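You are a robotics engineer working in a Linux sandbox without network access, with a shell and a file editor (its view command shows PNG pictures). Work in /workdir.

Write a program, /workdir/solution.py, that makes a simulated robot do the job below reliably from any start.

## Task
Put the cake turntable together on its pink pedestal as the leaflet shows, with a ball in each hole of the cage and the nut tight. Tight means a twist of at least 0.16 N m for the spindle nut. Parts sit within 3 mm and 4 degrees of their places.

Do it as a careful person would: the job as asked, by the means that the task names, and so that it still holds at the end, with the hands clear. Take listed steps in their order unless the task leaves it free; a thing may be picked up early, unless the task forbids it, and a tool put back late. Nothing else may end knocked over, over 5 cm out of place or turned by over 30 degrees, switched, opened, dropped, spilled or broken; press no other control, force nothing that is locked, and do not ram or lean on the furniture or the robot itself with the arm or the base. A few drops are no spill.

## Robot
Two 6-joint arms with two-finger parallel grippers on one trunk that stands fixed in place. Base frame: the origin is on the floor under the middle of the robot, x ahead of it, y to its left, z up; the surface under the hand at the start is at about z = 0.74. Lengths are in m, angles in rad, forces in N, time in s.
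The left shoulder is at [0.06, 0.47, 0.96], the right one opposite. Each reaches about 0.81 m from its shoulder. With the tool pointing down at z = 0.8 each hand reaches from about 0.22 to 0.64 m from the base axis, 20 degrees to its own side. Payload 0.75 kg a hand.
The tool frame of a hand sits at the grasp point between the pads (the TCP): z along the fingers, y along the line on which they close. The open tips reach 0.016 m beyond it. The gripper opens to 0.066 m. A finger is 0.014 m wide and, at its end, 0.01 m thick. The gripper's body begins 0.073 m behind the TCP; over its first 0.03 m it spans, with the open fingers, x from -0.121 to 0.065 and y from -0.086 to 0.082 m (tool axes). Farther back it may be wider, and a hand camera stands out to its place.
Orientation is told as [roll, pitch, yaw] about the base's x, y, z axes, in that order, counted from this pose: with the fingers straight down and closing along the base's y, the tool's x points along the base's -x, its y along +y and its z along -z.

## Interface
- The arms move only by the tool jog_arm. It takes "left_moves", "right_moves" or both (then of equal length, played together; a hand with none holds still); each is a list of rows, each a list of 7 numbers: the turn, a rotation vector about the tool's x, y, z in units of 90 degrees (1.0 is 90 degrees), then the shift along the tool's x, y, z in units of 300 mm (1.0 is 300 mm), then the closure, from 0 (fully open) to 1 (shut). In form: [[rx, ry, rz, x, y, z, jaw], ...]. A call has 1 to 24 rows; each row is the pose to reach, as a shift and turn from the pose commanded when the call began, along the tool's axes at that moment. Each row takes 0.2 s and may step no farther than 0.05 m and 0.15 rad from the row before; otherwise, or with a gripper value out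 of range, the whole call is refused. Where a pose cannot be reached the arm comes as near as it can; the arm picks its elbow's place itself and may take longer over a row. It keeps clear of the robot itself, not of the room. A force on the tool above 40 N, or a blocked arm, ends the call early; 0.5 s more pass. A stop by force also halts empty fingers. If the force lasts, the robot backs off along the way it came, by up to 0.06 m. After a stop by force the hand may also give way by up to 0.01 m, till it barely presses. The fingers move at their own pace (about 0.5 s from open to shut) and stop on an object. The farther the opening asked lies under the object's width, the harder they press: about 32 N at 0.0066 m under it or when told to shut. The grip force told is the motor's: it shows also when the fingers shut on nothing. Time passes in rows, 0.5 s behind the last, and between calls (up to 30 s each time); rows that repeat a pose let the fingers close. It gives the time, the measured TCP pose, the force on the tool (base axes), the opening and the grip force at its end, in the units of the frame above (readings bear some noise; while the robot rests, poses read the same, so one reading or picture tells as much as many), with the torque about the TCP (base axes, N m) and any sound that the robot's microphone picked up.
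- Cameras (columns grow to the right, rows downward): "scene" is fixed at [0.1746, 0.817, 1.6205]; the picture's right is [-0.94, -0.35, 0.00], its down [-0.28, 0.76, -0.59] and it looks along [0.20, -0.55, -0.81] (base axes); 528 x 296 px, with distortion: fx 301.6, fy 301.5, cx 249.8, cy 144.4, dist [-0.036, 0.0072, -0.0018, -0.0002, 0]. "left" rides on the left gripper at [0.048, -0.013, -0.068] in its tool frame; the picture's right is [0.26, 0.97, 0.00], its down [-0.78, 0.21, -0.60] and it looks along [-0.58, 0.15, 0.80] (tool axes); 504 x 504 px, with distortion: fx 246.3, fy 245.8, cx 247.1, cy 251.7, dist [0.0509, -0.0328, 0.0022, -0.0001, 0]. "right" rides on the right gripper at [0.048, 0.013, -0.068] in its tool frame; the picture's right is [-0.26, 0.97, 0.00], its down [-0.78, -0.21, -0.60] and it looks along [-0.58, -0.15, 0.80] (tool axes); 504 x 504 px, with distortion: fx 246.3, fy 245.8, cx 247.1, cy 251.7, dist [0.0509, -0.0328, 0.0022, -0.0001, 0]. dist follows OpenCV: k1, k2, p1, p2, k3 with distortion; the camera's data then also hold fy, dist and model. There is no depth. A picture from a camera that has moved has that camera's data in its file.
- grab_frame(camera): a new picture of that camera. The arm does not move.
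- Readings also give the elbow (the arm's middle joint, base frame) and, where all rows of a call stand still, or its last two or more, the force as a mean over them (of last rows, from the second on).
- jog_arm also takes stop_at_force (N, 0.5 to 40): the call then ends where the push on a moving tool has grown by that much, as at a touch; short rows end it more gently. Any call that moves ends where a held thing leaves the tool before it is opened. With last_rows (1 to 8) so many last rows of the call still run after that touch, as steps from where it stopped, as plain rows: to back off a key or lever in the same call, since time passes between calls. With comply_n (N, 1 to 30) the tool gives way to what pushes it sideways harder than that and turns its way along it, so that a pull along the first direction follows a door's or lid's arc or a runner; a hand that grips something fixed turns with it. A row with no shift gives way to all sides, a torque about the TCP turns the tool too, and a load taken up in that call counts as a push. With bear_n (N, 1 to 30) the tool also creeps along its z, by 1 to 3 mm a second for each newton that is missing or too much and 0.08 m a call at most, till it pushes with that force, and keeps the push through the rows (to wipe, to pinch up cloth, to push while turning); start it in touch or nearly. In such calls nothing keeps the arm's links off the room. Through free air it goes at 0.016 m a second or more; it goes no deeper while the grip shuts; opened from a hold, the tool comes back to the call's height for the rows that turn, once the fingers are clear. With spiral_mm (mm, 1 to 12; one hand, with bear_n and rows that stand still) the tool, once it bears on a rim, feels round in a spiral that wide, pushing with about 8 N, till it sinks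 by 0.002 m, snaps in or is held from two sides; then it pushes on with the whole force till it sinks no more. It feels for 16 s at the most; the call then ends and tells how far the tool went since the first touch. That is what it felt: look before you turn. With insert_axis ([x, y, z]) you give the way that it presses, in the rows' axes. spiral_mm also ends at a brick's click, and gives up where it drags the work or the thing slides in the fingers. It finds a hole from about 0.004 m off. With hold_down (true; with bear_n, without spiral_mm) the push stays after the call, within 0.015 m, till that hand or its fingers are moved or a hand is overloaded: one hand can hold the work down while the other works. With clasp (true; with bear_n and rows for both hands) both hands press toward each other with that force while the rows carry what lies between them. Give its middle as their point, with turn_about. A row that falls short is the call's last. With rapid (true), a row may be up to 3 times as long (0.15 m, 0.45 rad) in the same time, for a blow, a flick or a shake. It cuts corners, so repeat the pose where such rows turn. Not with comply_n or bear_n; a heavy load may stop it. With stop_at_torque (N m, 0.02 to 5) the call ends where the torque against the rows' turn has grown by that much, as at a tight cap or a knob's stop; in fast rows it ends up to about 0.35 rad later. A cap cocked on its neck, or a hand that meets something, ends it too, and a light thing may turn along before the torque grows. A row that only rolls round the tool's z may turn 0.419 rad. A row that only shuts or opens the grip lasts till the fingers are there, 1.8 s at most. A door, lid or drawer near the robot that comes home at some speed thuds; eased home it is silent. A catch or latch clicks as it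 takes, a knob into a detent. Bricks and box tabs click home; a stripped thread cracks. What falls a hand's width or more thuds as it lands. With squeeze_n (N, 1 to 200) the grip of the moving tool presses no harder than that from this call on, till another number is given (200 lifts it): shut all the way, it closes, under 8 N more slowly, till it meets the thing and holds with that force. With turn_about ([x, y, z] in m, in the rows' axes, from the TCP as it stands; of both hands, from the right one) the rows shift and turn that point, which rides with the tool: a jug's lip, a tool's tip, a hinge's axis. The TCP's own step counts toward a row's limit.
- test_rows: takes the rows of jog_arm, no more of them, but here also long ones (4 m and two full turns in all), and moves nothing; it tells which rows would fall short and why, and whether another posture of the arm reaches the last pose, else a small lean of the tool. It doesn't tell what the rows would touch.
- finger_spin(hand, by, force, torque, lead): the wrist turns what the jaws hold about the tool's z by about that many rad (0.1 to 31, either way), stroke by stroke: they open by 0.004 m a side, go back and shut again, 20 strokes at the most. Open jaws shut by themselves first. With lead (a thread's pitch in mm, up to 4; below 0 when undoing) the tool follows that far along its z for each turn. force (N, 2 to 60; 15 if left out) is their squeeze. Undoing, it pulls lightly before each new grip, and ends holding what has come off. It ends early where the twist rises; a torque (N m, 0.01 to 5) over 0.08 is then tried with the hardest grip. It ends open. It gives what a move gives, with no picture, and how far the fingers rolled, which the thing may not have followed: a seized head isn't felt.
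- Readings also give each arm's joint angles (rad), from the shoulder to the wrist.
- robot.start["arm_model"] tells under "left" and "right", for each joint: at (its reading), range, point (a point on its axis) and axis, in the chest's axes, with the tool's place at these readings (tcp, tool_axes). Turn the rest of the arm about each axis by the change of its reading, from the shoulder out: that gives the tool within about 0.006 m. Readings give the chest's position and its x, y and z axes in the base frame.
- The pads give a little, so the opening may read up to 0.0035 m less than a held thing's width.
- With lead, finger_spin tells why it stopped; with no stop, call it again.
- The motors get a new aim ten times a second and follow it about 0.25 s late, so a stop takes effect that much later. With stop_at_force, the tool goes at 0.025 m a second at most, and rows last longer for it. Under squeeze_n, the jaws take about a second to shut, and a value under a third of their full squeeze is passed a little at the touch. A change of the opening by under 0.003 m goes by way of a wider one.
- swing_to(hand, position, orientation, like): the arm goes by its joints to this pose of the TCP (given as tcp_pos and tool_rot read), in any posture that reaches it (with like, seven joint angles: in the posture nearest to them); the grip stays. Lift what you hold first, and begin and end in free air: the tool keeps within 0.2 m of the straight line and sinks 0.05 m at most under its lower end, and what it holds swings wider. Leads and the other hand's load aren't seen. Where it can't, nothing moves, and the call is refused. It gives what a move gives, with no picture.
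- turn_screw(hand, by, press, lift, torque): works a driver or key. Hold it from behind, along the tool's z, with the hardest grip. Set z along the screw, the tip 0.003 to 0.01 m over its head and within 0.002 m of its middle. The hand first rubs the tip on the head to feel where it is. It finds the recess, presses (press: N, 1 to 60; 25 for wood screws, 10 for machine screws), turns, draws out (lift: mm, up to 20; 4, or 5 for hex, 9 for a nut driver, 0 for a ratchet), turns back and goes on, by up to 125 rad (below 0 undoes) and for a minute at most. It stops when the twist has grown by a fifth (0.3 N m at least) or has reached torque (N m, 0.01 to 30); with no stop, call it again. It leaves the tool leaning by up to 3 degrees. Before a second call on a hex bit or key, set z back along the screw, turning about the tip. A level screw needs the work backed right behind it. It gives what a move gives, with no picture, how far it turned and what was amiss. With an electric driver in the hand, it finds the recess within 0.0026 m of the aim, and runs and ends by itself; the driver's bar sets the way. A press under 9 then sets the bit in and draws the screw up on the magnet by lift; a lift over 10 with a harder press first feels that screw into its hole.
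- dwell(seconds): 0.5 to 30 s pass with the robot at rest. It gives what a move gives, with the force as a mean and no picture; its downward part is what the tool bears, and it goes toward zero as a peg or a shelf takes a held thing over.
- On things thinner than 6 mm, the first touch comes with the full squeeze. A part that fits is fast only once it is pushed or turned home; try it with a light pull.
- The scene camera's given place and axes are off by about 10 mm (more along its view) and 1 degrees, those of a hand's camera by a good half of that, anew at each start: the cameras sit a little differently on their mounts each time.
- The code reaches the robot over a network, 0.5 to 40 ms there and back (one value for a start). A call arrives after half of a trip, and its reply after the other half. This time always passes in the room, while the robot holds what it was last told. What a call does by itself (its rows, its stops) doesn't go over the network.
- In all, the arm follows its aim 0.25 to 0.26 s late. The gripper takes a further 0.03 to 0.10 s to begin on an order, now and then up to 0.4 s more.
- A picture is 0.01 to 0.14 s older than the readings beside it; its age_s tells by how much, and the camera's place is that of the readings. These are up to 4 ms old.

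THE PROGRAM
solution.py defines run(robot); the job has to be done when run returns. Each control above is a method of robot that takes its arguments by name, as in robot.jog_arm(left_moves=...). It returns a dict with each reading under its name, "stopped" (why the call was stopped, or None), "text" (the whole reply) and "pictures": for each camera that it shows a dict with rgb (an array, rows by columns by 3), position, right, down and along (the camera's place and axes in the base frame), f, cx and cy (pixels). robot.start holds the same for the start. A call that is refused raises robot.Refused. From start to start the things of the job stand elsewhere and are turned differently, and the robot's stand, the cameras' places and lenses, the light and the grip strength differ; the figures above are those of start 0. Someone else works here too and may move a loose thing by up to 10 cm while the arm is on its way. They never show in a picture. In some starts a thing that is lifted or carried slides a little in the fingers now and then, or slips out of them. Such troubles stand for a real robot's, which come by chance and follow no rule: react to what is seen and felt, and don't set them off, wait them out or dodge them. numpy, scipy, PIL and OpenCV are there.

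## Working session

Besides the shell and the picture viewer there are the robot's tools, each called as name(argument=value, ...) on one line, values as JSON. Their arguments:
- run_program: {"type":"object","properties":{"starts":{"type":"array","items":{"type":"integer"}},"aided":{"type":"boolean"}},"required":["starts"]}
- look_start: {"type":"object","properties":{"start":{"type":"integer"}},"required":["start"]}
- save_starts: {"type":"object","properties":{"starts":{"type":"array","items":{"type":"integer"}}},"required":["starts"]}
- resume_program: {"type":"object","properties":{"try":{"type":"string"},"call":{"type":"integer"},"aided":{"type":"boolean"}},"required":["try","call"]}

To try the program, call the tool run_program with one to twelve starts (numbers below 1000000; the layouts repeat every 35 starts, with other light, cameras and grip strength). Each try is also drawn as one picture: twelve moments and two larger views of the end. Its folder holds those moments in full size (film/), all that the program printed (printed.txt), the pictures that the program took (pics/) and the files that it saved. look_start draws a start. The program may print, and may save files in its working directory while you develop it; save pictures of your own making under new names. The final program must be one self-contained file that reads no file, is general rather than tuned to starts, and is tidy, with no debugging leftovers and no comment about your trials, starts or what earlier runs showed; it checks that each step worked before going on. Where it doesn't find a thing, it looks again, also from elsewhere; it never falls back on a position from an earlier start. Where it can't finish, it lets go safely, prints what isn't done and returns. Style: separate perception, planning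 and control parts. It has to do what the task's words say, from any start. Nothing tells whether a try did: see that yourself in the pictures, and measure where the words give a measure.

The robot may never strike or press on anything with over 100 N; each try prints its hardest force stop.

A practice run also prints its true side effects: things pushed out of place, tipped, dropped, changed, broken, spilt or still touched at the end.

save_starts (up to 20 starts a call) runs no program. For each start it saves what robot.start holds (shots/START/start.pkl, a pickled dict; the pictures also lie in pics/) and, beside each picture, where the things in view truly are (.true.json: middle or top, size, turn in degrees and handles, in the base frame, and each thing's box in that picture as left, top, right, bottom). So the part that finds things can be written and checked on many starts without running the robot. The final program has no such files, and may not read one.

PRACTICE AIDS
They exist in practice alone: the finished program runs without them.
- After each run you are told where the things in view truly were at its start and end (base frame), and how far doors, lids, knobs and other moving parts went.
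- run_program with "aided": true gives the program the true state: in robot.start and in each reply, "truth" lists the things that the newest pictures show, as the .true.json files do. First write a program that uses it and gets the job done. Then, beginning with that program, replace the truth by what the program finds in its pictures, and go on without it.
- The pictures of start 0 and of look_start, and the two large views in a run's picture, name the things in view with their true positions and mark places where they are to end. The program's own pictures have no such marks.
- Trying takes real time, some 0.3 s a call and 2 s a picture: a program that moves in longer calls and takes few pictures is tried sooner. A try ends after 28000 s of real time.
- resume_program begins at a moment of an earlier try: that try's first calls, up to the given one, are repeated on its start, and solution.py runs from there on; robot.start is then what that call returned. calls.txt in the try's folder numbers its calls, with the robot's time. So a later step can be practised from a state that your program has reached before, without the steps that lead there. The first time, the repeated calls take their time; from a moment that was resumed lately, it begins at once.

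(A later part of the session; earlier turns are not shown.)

View /workdir/view/a.png

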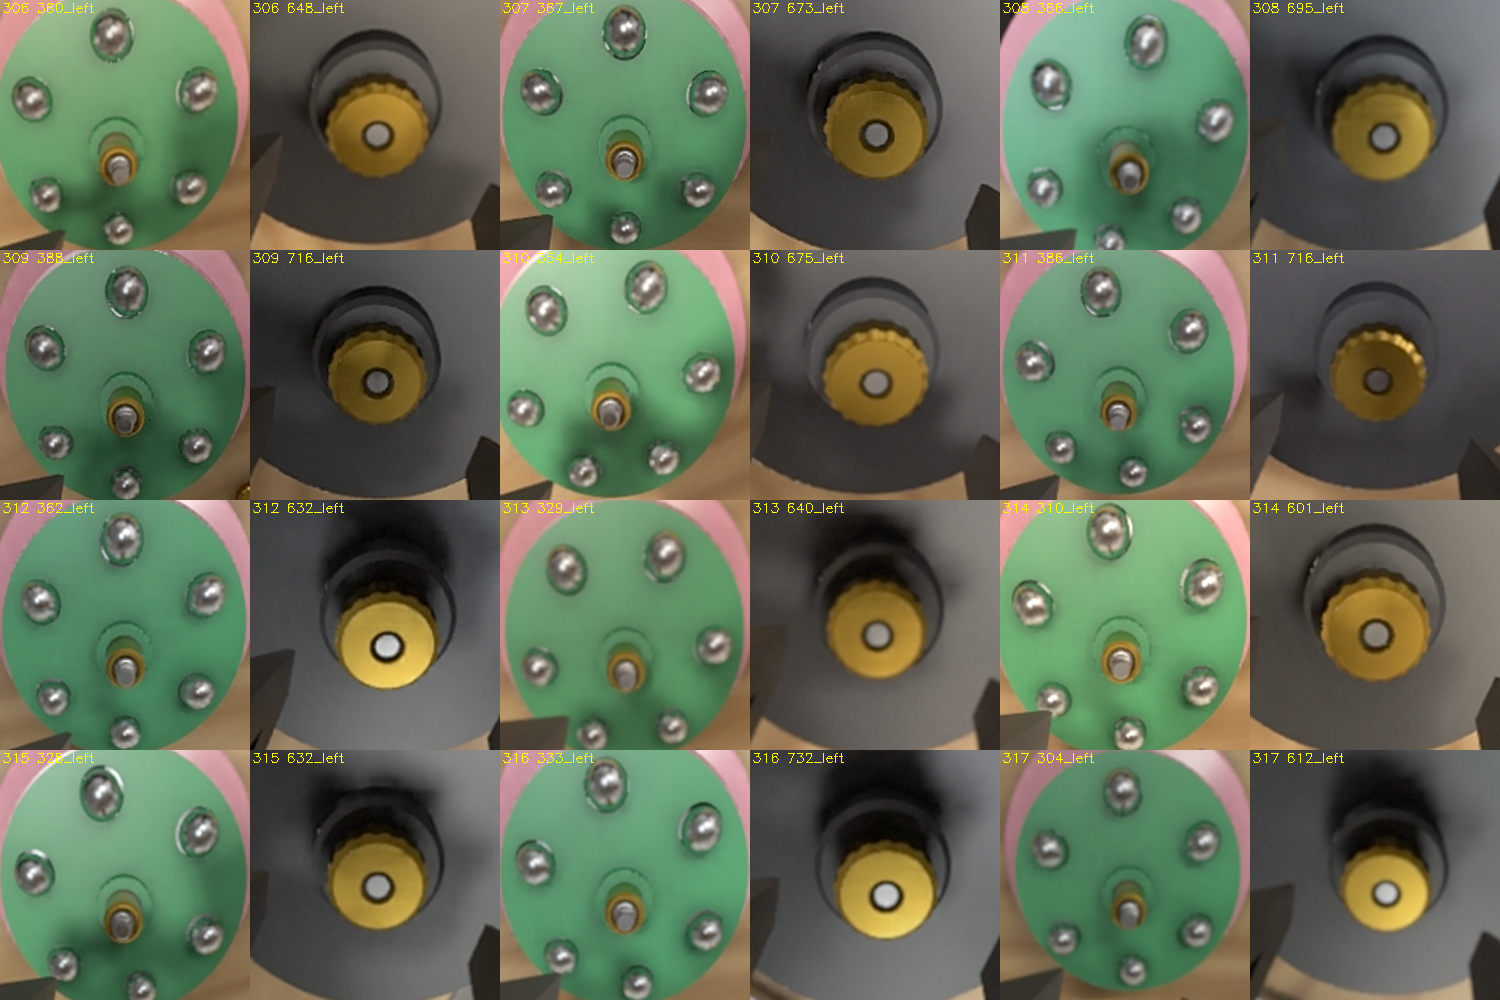

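```bash
cd /workdir; cmp solution.py old/final_055.py && echo same; wc -l solution.py; ls runs | tail -15
```

```text
same
2287 solution.py
054_start917
054_start918
055_start306
055_start307
055_start308
055_start309
055_start310
055_start311
055_start312
055_start313
055_start314
055_start315
055_start316
055_start317
syn301
```

```bash
cd /workdir; export OMP_NUM_THREADS=1 OPENBLAS_NUM_THREADS=1; ls runs/055_start316 | head; cat runs/055_start316/printed.txt | head -60; cat dev/film.py; wc -l runs/055_start316/calls.txt; grep -n -i "force\|stop" runs/055_start316/calls.txt | head -20; ls runs/055_start316/pics | wc -l; ls runs/055_start316/pics | grep scene | grep png
```

```text
calls.txt
film
film.png
pics
printed.txt
solution.py
Trouble: the pedestal is not where it was.
Trouble: the left arm stopped short (stopped in row 1 (left hand): the force on the tool passed its limit at 46 N (the readings are from after the stop); the commanded pose is now the measured one).
Trouble: the left arm stopped short (stopped in row 1 (left hand): the force on the tool passed its limit at 40 N (the readings are from after the stop); the commanded pose is now the measured one).
Trouble: the left arm stopped short (stopped in row 1 (left hand): the force on the tool passed its limit at 40 N (the readings are from after the stop); the commanded pose is now the measured one).
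Trouble: the nut is not where it was.
The turntable is together.
import sys,glob,os,cv2,numpy as np,json
run=sys.argv[1]; lo,hi=int(sys.argv[2]),int(sys.argv[3]); SZ=int(os.environ.get('SZ',250)); NC=int(os.environ.get('NC',6))
times={int(l.split()[0]):l.split()[1] for l in open(f'runs/{run}/calls.txt')}
fs=[f for f in sorted(glob.glob(f'runs/{run}/pics/*.png')) if lo<=int(os.path.basename(f).split('_')[0])<=hi][::int(os.environ.get('EV',1))]
ims=[]
for f in fs:
    im=cv2.resize(cv2.imread(f),(SZ,SZ),interpolation=cv2.INTER_AREA); n=os.path.basename(f)[:-4]
    cv2.putText(im,n+' '+times.get(int(n.split('_')[0])-1,''),(2,12),0,.42,(0,255,255),1); ims.append(im)
ims+=[0*ims[0]]*(-len(ims)%NC)
cv2.imwrite('view/a.png',np.vstack([np.hstack(ims[i:i+NC]) for i in range(0,len(ims),NC)])); print(len(fs))
717 runs/055_start316/calls.txt
234
000_scene.png
```

```bash
cd /workdir; head -5 runs/055_start316/calls.txt | cut -c1-200; ls runs/055_start316/pics | grep png | tr '\n' ' '; grep -n "def \|^class " solution.py | cut -c1-110 | tail -120
```

```text
1 0.8 s swing_to
2 1.5 s swing_to
3 5.5 s jog_arm
4 5.5 s grab_frame
5 7.8 s jog_arm
000_left.png 000_right.png 000_scene.png 005_left.png 007_left.png 010_left.png 014_left.png 016_left.png 020_left.png 022_left.png 025_left.png 028_left.png 031_left.png 033_right.png 036_right.png 038_right.png 040_right.png 044_right.png 046_right.png 049_right.png 053_right.png 058_left.png 061_left.png 068_left.png 077_left.png 079_left.png 082_left.png 085_left.png 088_left.png 095_left.png 097_left.png 116_left.png 118_left.png 121_left.png 131_left.png 133_left.png 146_left.png 148_left.png 151_left.png 153_left.png 163_left.png 172_left.png 175_left.png 177_left.png 194_left.png 204_left.png 206_left.png 209_left.png 220_left.png 226_left.png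 229_left.png 231_left.png 239_left.png 246_left.png 248_right.png 250_right.png 261_right.png 272_left.png 274_left.png 282_left.png 288_left.png 290_right.png 292_right.png 301_right.png 312_left.png 314_left.png 324_left.png 331_left.png 333_left.png 337_right.png 339_right.png 345_right.png 355_left.png 357_left.png 359_left.png 366_left.png 368_left.png 375_left.png 388_left.png 393_left.png 399_left.png 412_left.png 414_left.png 416_left.png 426_left.png 429_left.png 438_left.png 440_left.png 448_left.png 451_left.png 453_left.png 455_left.png 457_left.png 464_left.png 472_left.png 474_left.png 481_left.png 483_left.png 516_left.png 519_left.png 521_left.png 525_left.png 562_left.png 592_left.png 622_left.png 655_left.png 689_left.png 719_left.png 732_left.png 735_left.png 740_left.png 745_left.png 748_left.png 752_left.png 756_left.png 760_left.png 768_left.png 1045:def posture_cost(chain, tool, grip, things, limit=np.inf):
1063:def lean_cost(lean):
1067:def best_grasp(chain, shape, spot, things, leans=LEANS, slides=(0.0,), slant=np.eye(4)):
1083:def best_placing(chain, held, spot, grip, things):
1089:def best_righting(chain, thing, spot, things):
1107:def best_transfer(chain, thing, spot, things, leans=LEANS):
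1127:def rooms_left(shape, spots, things):
1133:def free_spots(shape, things):
1145:def relay_spots(thing, giver, taker, things):
1154:def free_shifts(chain, things):
1164:def shift_nearer(chain, spot, things):
1166:    def cost(option):
1174:def shift_clear(chain, things, wanted, cost_with):
1187:def nut_attitude(chain, spot, roll):
1194:def receiving(nut, back):
1200:def rim_grasp(platter, bearing, dip, depth):
1207:def hanging(depth):
1213:def platter_hold(held, peg, engaged, bearing, things):
1223:def platter_lift(held, spot, bearing, things):
1231:def platter_release(held, hub, bearing):
1238:def sideways_cost(chain, tools, things):
1251:def best_platter_placing(chain, held, hub, side, things):
1263:def rim_way(platter, bearing, dip, depth, things):
1271:def best_rim_way(chain, platter, side, dip, depth, things):
1286:def best_rim_grasp(chain, platter, hub, gap, things):
1301:def best_push(chain, platter, spot, things):
1315:def jostling(platter, spot, things):
1323:def best_shove(chains, platter, hub, things):
1338:def parking(chain, origin, side, dip, depth, things):
1353:def within_reach(chain, tool):
1360:def route(chain, start, end, points, things):
1382:def viewpoint(chain, target, turn=0.0, lean=0.0, distance=0.17):
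1396:class Arm:
1404:    def __init__(self, robot, hand):
1413:    def read(self, reply):
1419:    def tool(self):
1422:    def aim_for(self, joints):
1425:    def anchor(self):
1435:    def follow(self, path):
1448:    def jog(self, rows):
1459:    def line(self, first, last, pace):
1468:    def move(self, *tools, pace=0.03):
1478:    def learn(self):
1483:    def set_opening(self, width):
1487:    def close_on(self, shape):
1495:    def roll(self, angle):
1502:    def nudge(self, by):
1510:    def wind_up(self):
1514:    def look(self):
1517:    def above(self, tool):
1521:    def lower(self, tool, heights, free=True):
1536:    def settle(self, tool, heights, tolerance):
1552:class Load:
1560:    def blocker(self):
1564:class Hands:
1571:    def __init__(self, robot, room):
1577:    def go(self, arm, tool):
1588:    def park(self, arm):
1593:    def travel(self, arm, tool):
1600:    def rise(self, arm, height):
1606:    def view(self, arm, tool):
1610:    def sweep(self, arm, turn=0.0):
1615:    def nearest_arm(self, spot):
1618:    def views_round(self, spot, turns=(-1.2, 0, 1.2), arm=None):
1626:    def look_round(self, *where):
1629:    def locate(self, shape):
1648:    def miss(self, thing, how="is not where it was"):
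1656:    def check_stack(self, picture):
1660:    def check_load(self):
1669:    def reach_round(self, arm, thing, tool):
1693:    def take(self, arm, thing, tool, lift=0.04):
1706:    def slide_stack(self, shift):
1724:    def bring_stack_nearer(self):
1729:    def shove(self, thing, arm, start, end):
1739:    def tip_over(self, nut):
1749:    def let_go(self, place, opening, fitted):
1755:    def leave(self, spot, fitted):
1761:    def put_back(self):
1770:    def fetch(self, shape, spot, arms=None, leans=LEANS):
1799:    def clear_way(self, thing):
1801:        def cost_with(things):
1814:    def preview(self, arm, held, spot):
1820:    def plan_relay(self, thing, spot, leans):
1830:    def placing(self, spot, rotation=None):
1845:    def set_down(self, spot):
1854:    def drop_in(self, index):
1870:    def view_with_load(self, tool):
1874:    def thread_on(self, rest, entry, rotation=None):
1894:    def catch_thread(self):
1909:    def screw_down(self, nut):
1929:    def lift_off(self, nut):
1942:    def turn_over(self, nut):
1968:    def wind_back(arm, tool):
1979:    def stroke(arm):
1993:    def plan_pinch(self, to_stand=False):
2014:    def take_platter(self, platter, bearing, dip, depth):
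2041:    def set_platter_aside(self):
2051:    def engage_platter(self, bearing, short):
2055:        def hold(engaged):
2074:    def lay_platter(self):
2102:    def recover(self, regrasp=False):
2127:class Job:
2134:    def __init__(self, robot):
2138:    def steps(self):
2146:    def persist(self, step):
2158:    def survey(self):
2178:    def inspect_seat(self, thing, height, picture, tolerance):
2193:    def confirm(self, shape, height, picture, tolerance=0.004):
2203:    def fit_part(self, shape, rest, entry):
2210:    def fit_bush(self):
2213:    def fit_cage(self):
2216:    def fit_disc(self):
2219:    def count_balls(self):
2227:    def add_ball(self):
2240:    def complete_cage(self):
2246:    def start_nut(self):
2254:    def tighten_nut(self):
2265:    def fit_platter(self):
2275:    def withdraw(self):
2281:def run(robot):
```

View /workdir/runs/055_start316/film.png

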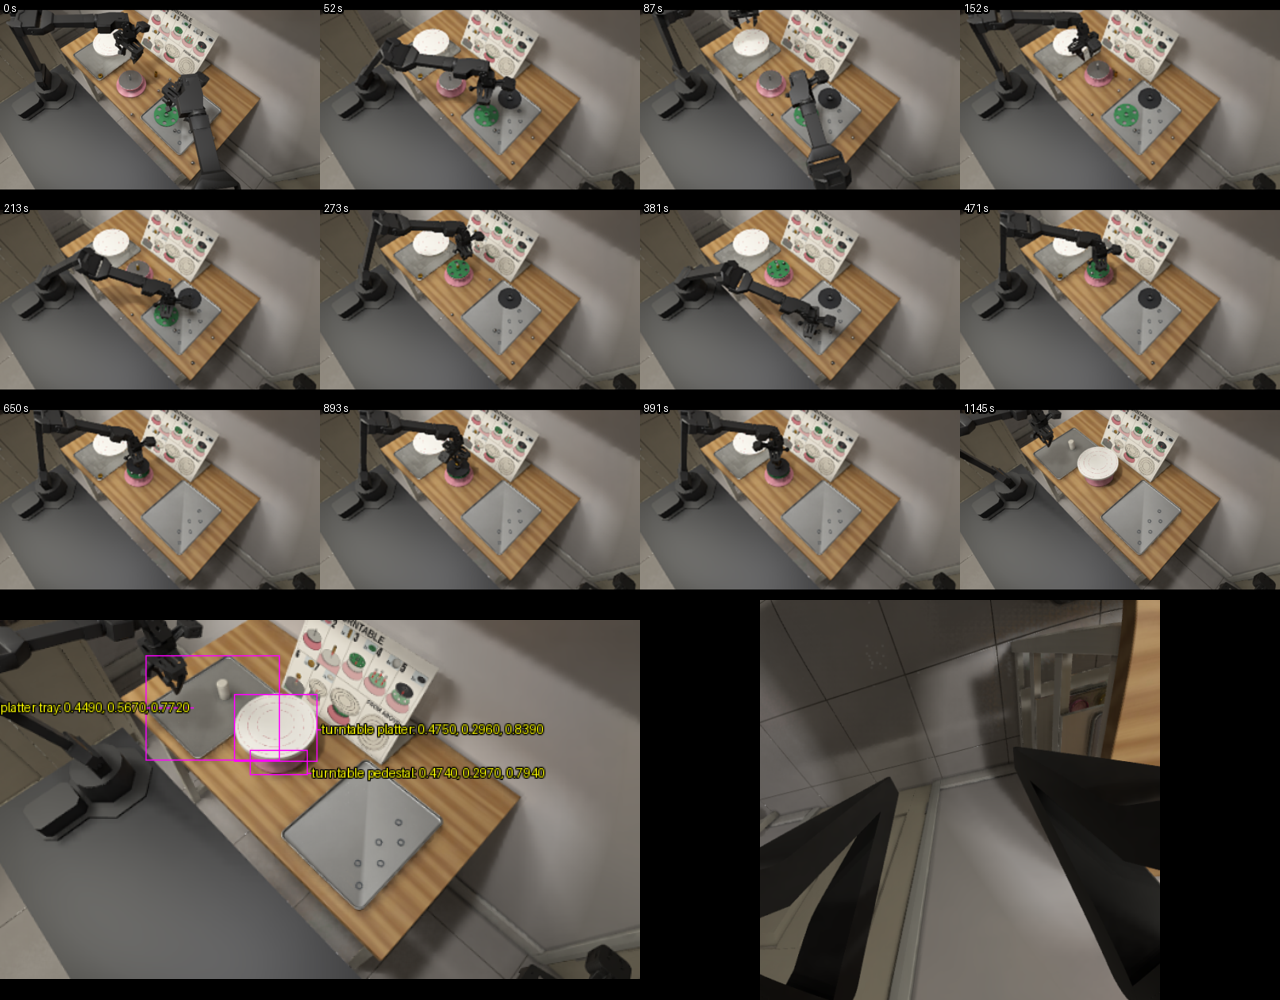

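```bash
cd /workdir; export OMP_NUM_THREADS=1 OPENBLAS_NUM_THREADS=1; cmp solution.py old/final_055.py && echo same; python3 dev/film.py 055_start316 58 121; cp view/a.png view/b.png; python3 dev/film.py 055_start316 440 525; sed -n 55,120p runs/055_start316/calls.txt | tr '\n' ';'
```

```text
same
13
15
55 140.6 s jog_arm;56 143.1 s jog_arm;57 145.0 s jog_arm;58 147.0 s jog_arm;59 152.3 s jog_arm;60 153.4 s jog_arm;61 153.4 s grab_frame;62 157.4 s jog_arm;63 157.4 s grab_frame;64 161.4 s jog_arm;65 161.4 s grab_frame;66 167.2 s jog_arm;67 168.1 s jog_arm;68 168.1 s grab_frame;69 169.9 s jog_arm;70 169.9 s grab_frame;71 171.5 s jog_arm;72 173.2 s jog_arm;73 174.7 s jog_arm;74 176.4 s jog_arm;75 179.5 s jog_arm;76 179.5 s grab_frame;77 181.3 s jog_arm;78 181.3 s grab_frame;79 183.1 s jog_arm;80 184.4 s jog_arm;81 185.8 s jog_arm;82 187.3 s jog_arm;83 188.8 s jog_arm;84 190.3 s jog_arm;85 191.9 s jog_arm;86 193.4 s jog_arm;87 194.9 s jog_arm;88 196.5 s jog_arm;89 198.0 s jog_arm;90 199.5 s jog_arm;91 201.0 s jog_arm;92 202.6 s jog_arm;93 204.9 s jog_arm;94 206.7 s jog_arm;95 206.7 s grab_frame;96 211.6 s jog_arm;97 211.6 s grab_frame;98 213.4 s jog_arm;99 213.4 s grab_frame;100 215.0 s jog_arm;101 216.7 s jog_arm;102 218.1 s jog_arm;103 219.6 s jog_arm;104 221.1 s jog_arm;105 222.6 s jog_arm;106 224.5 s jog_arm;107 228.7 s jog_arm;108 228.7 s grab_frame;109 230.5 s jog_arm;110 230.5 s grab_frame;111 232.3 s jog_arm;112 233.8 s jog_arm;113 235.3 s jog_arm;114 236.8 s jog_arm;115 238.4 s jog_arm;116 239.9 s jog_arm;117 241.4 s jog_arm;118 242.9 s jog_arm;119 244.7 s jog_arm;120 246.6 s jog_arm;
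```

View /workdir/view/b.png

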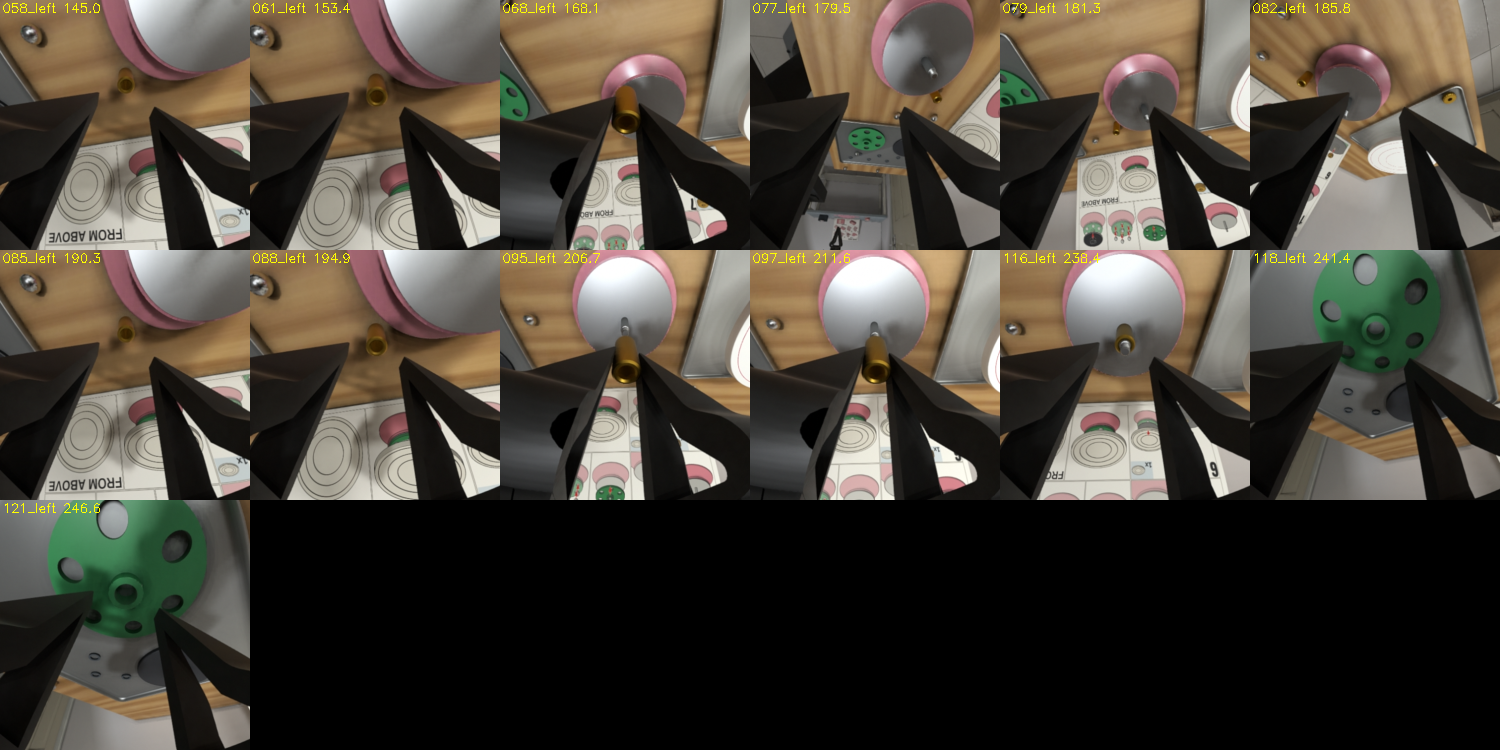

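View /workdir/view/a.png

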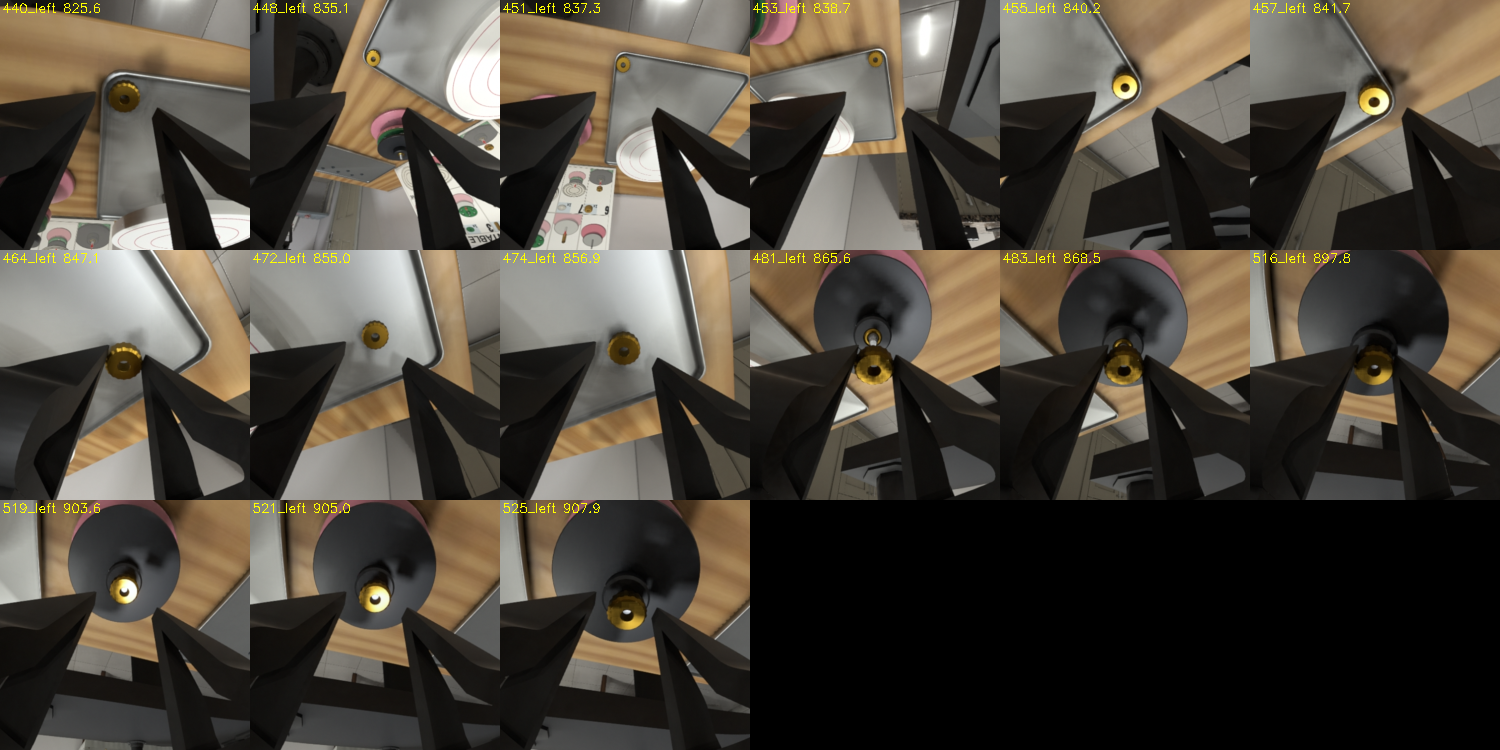

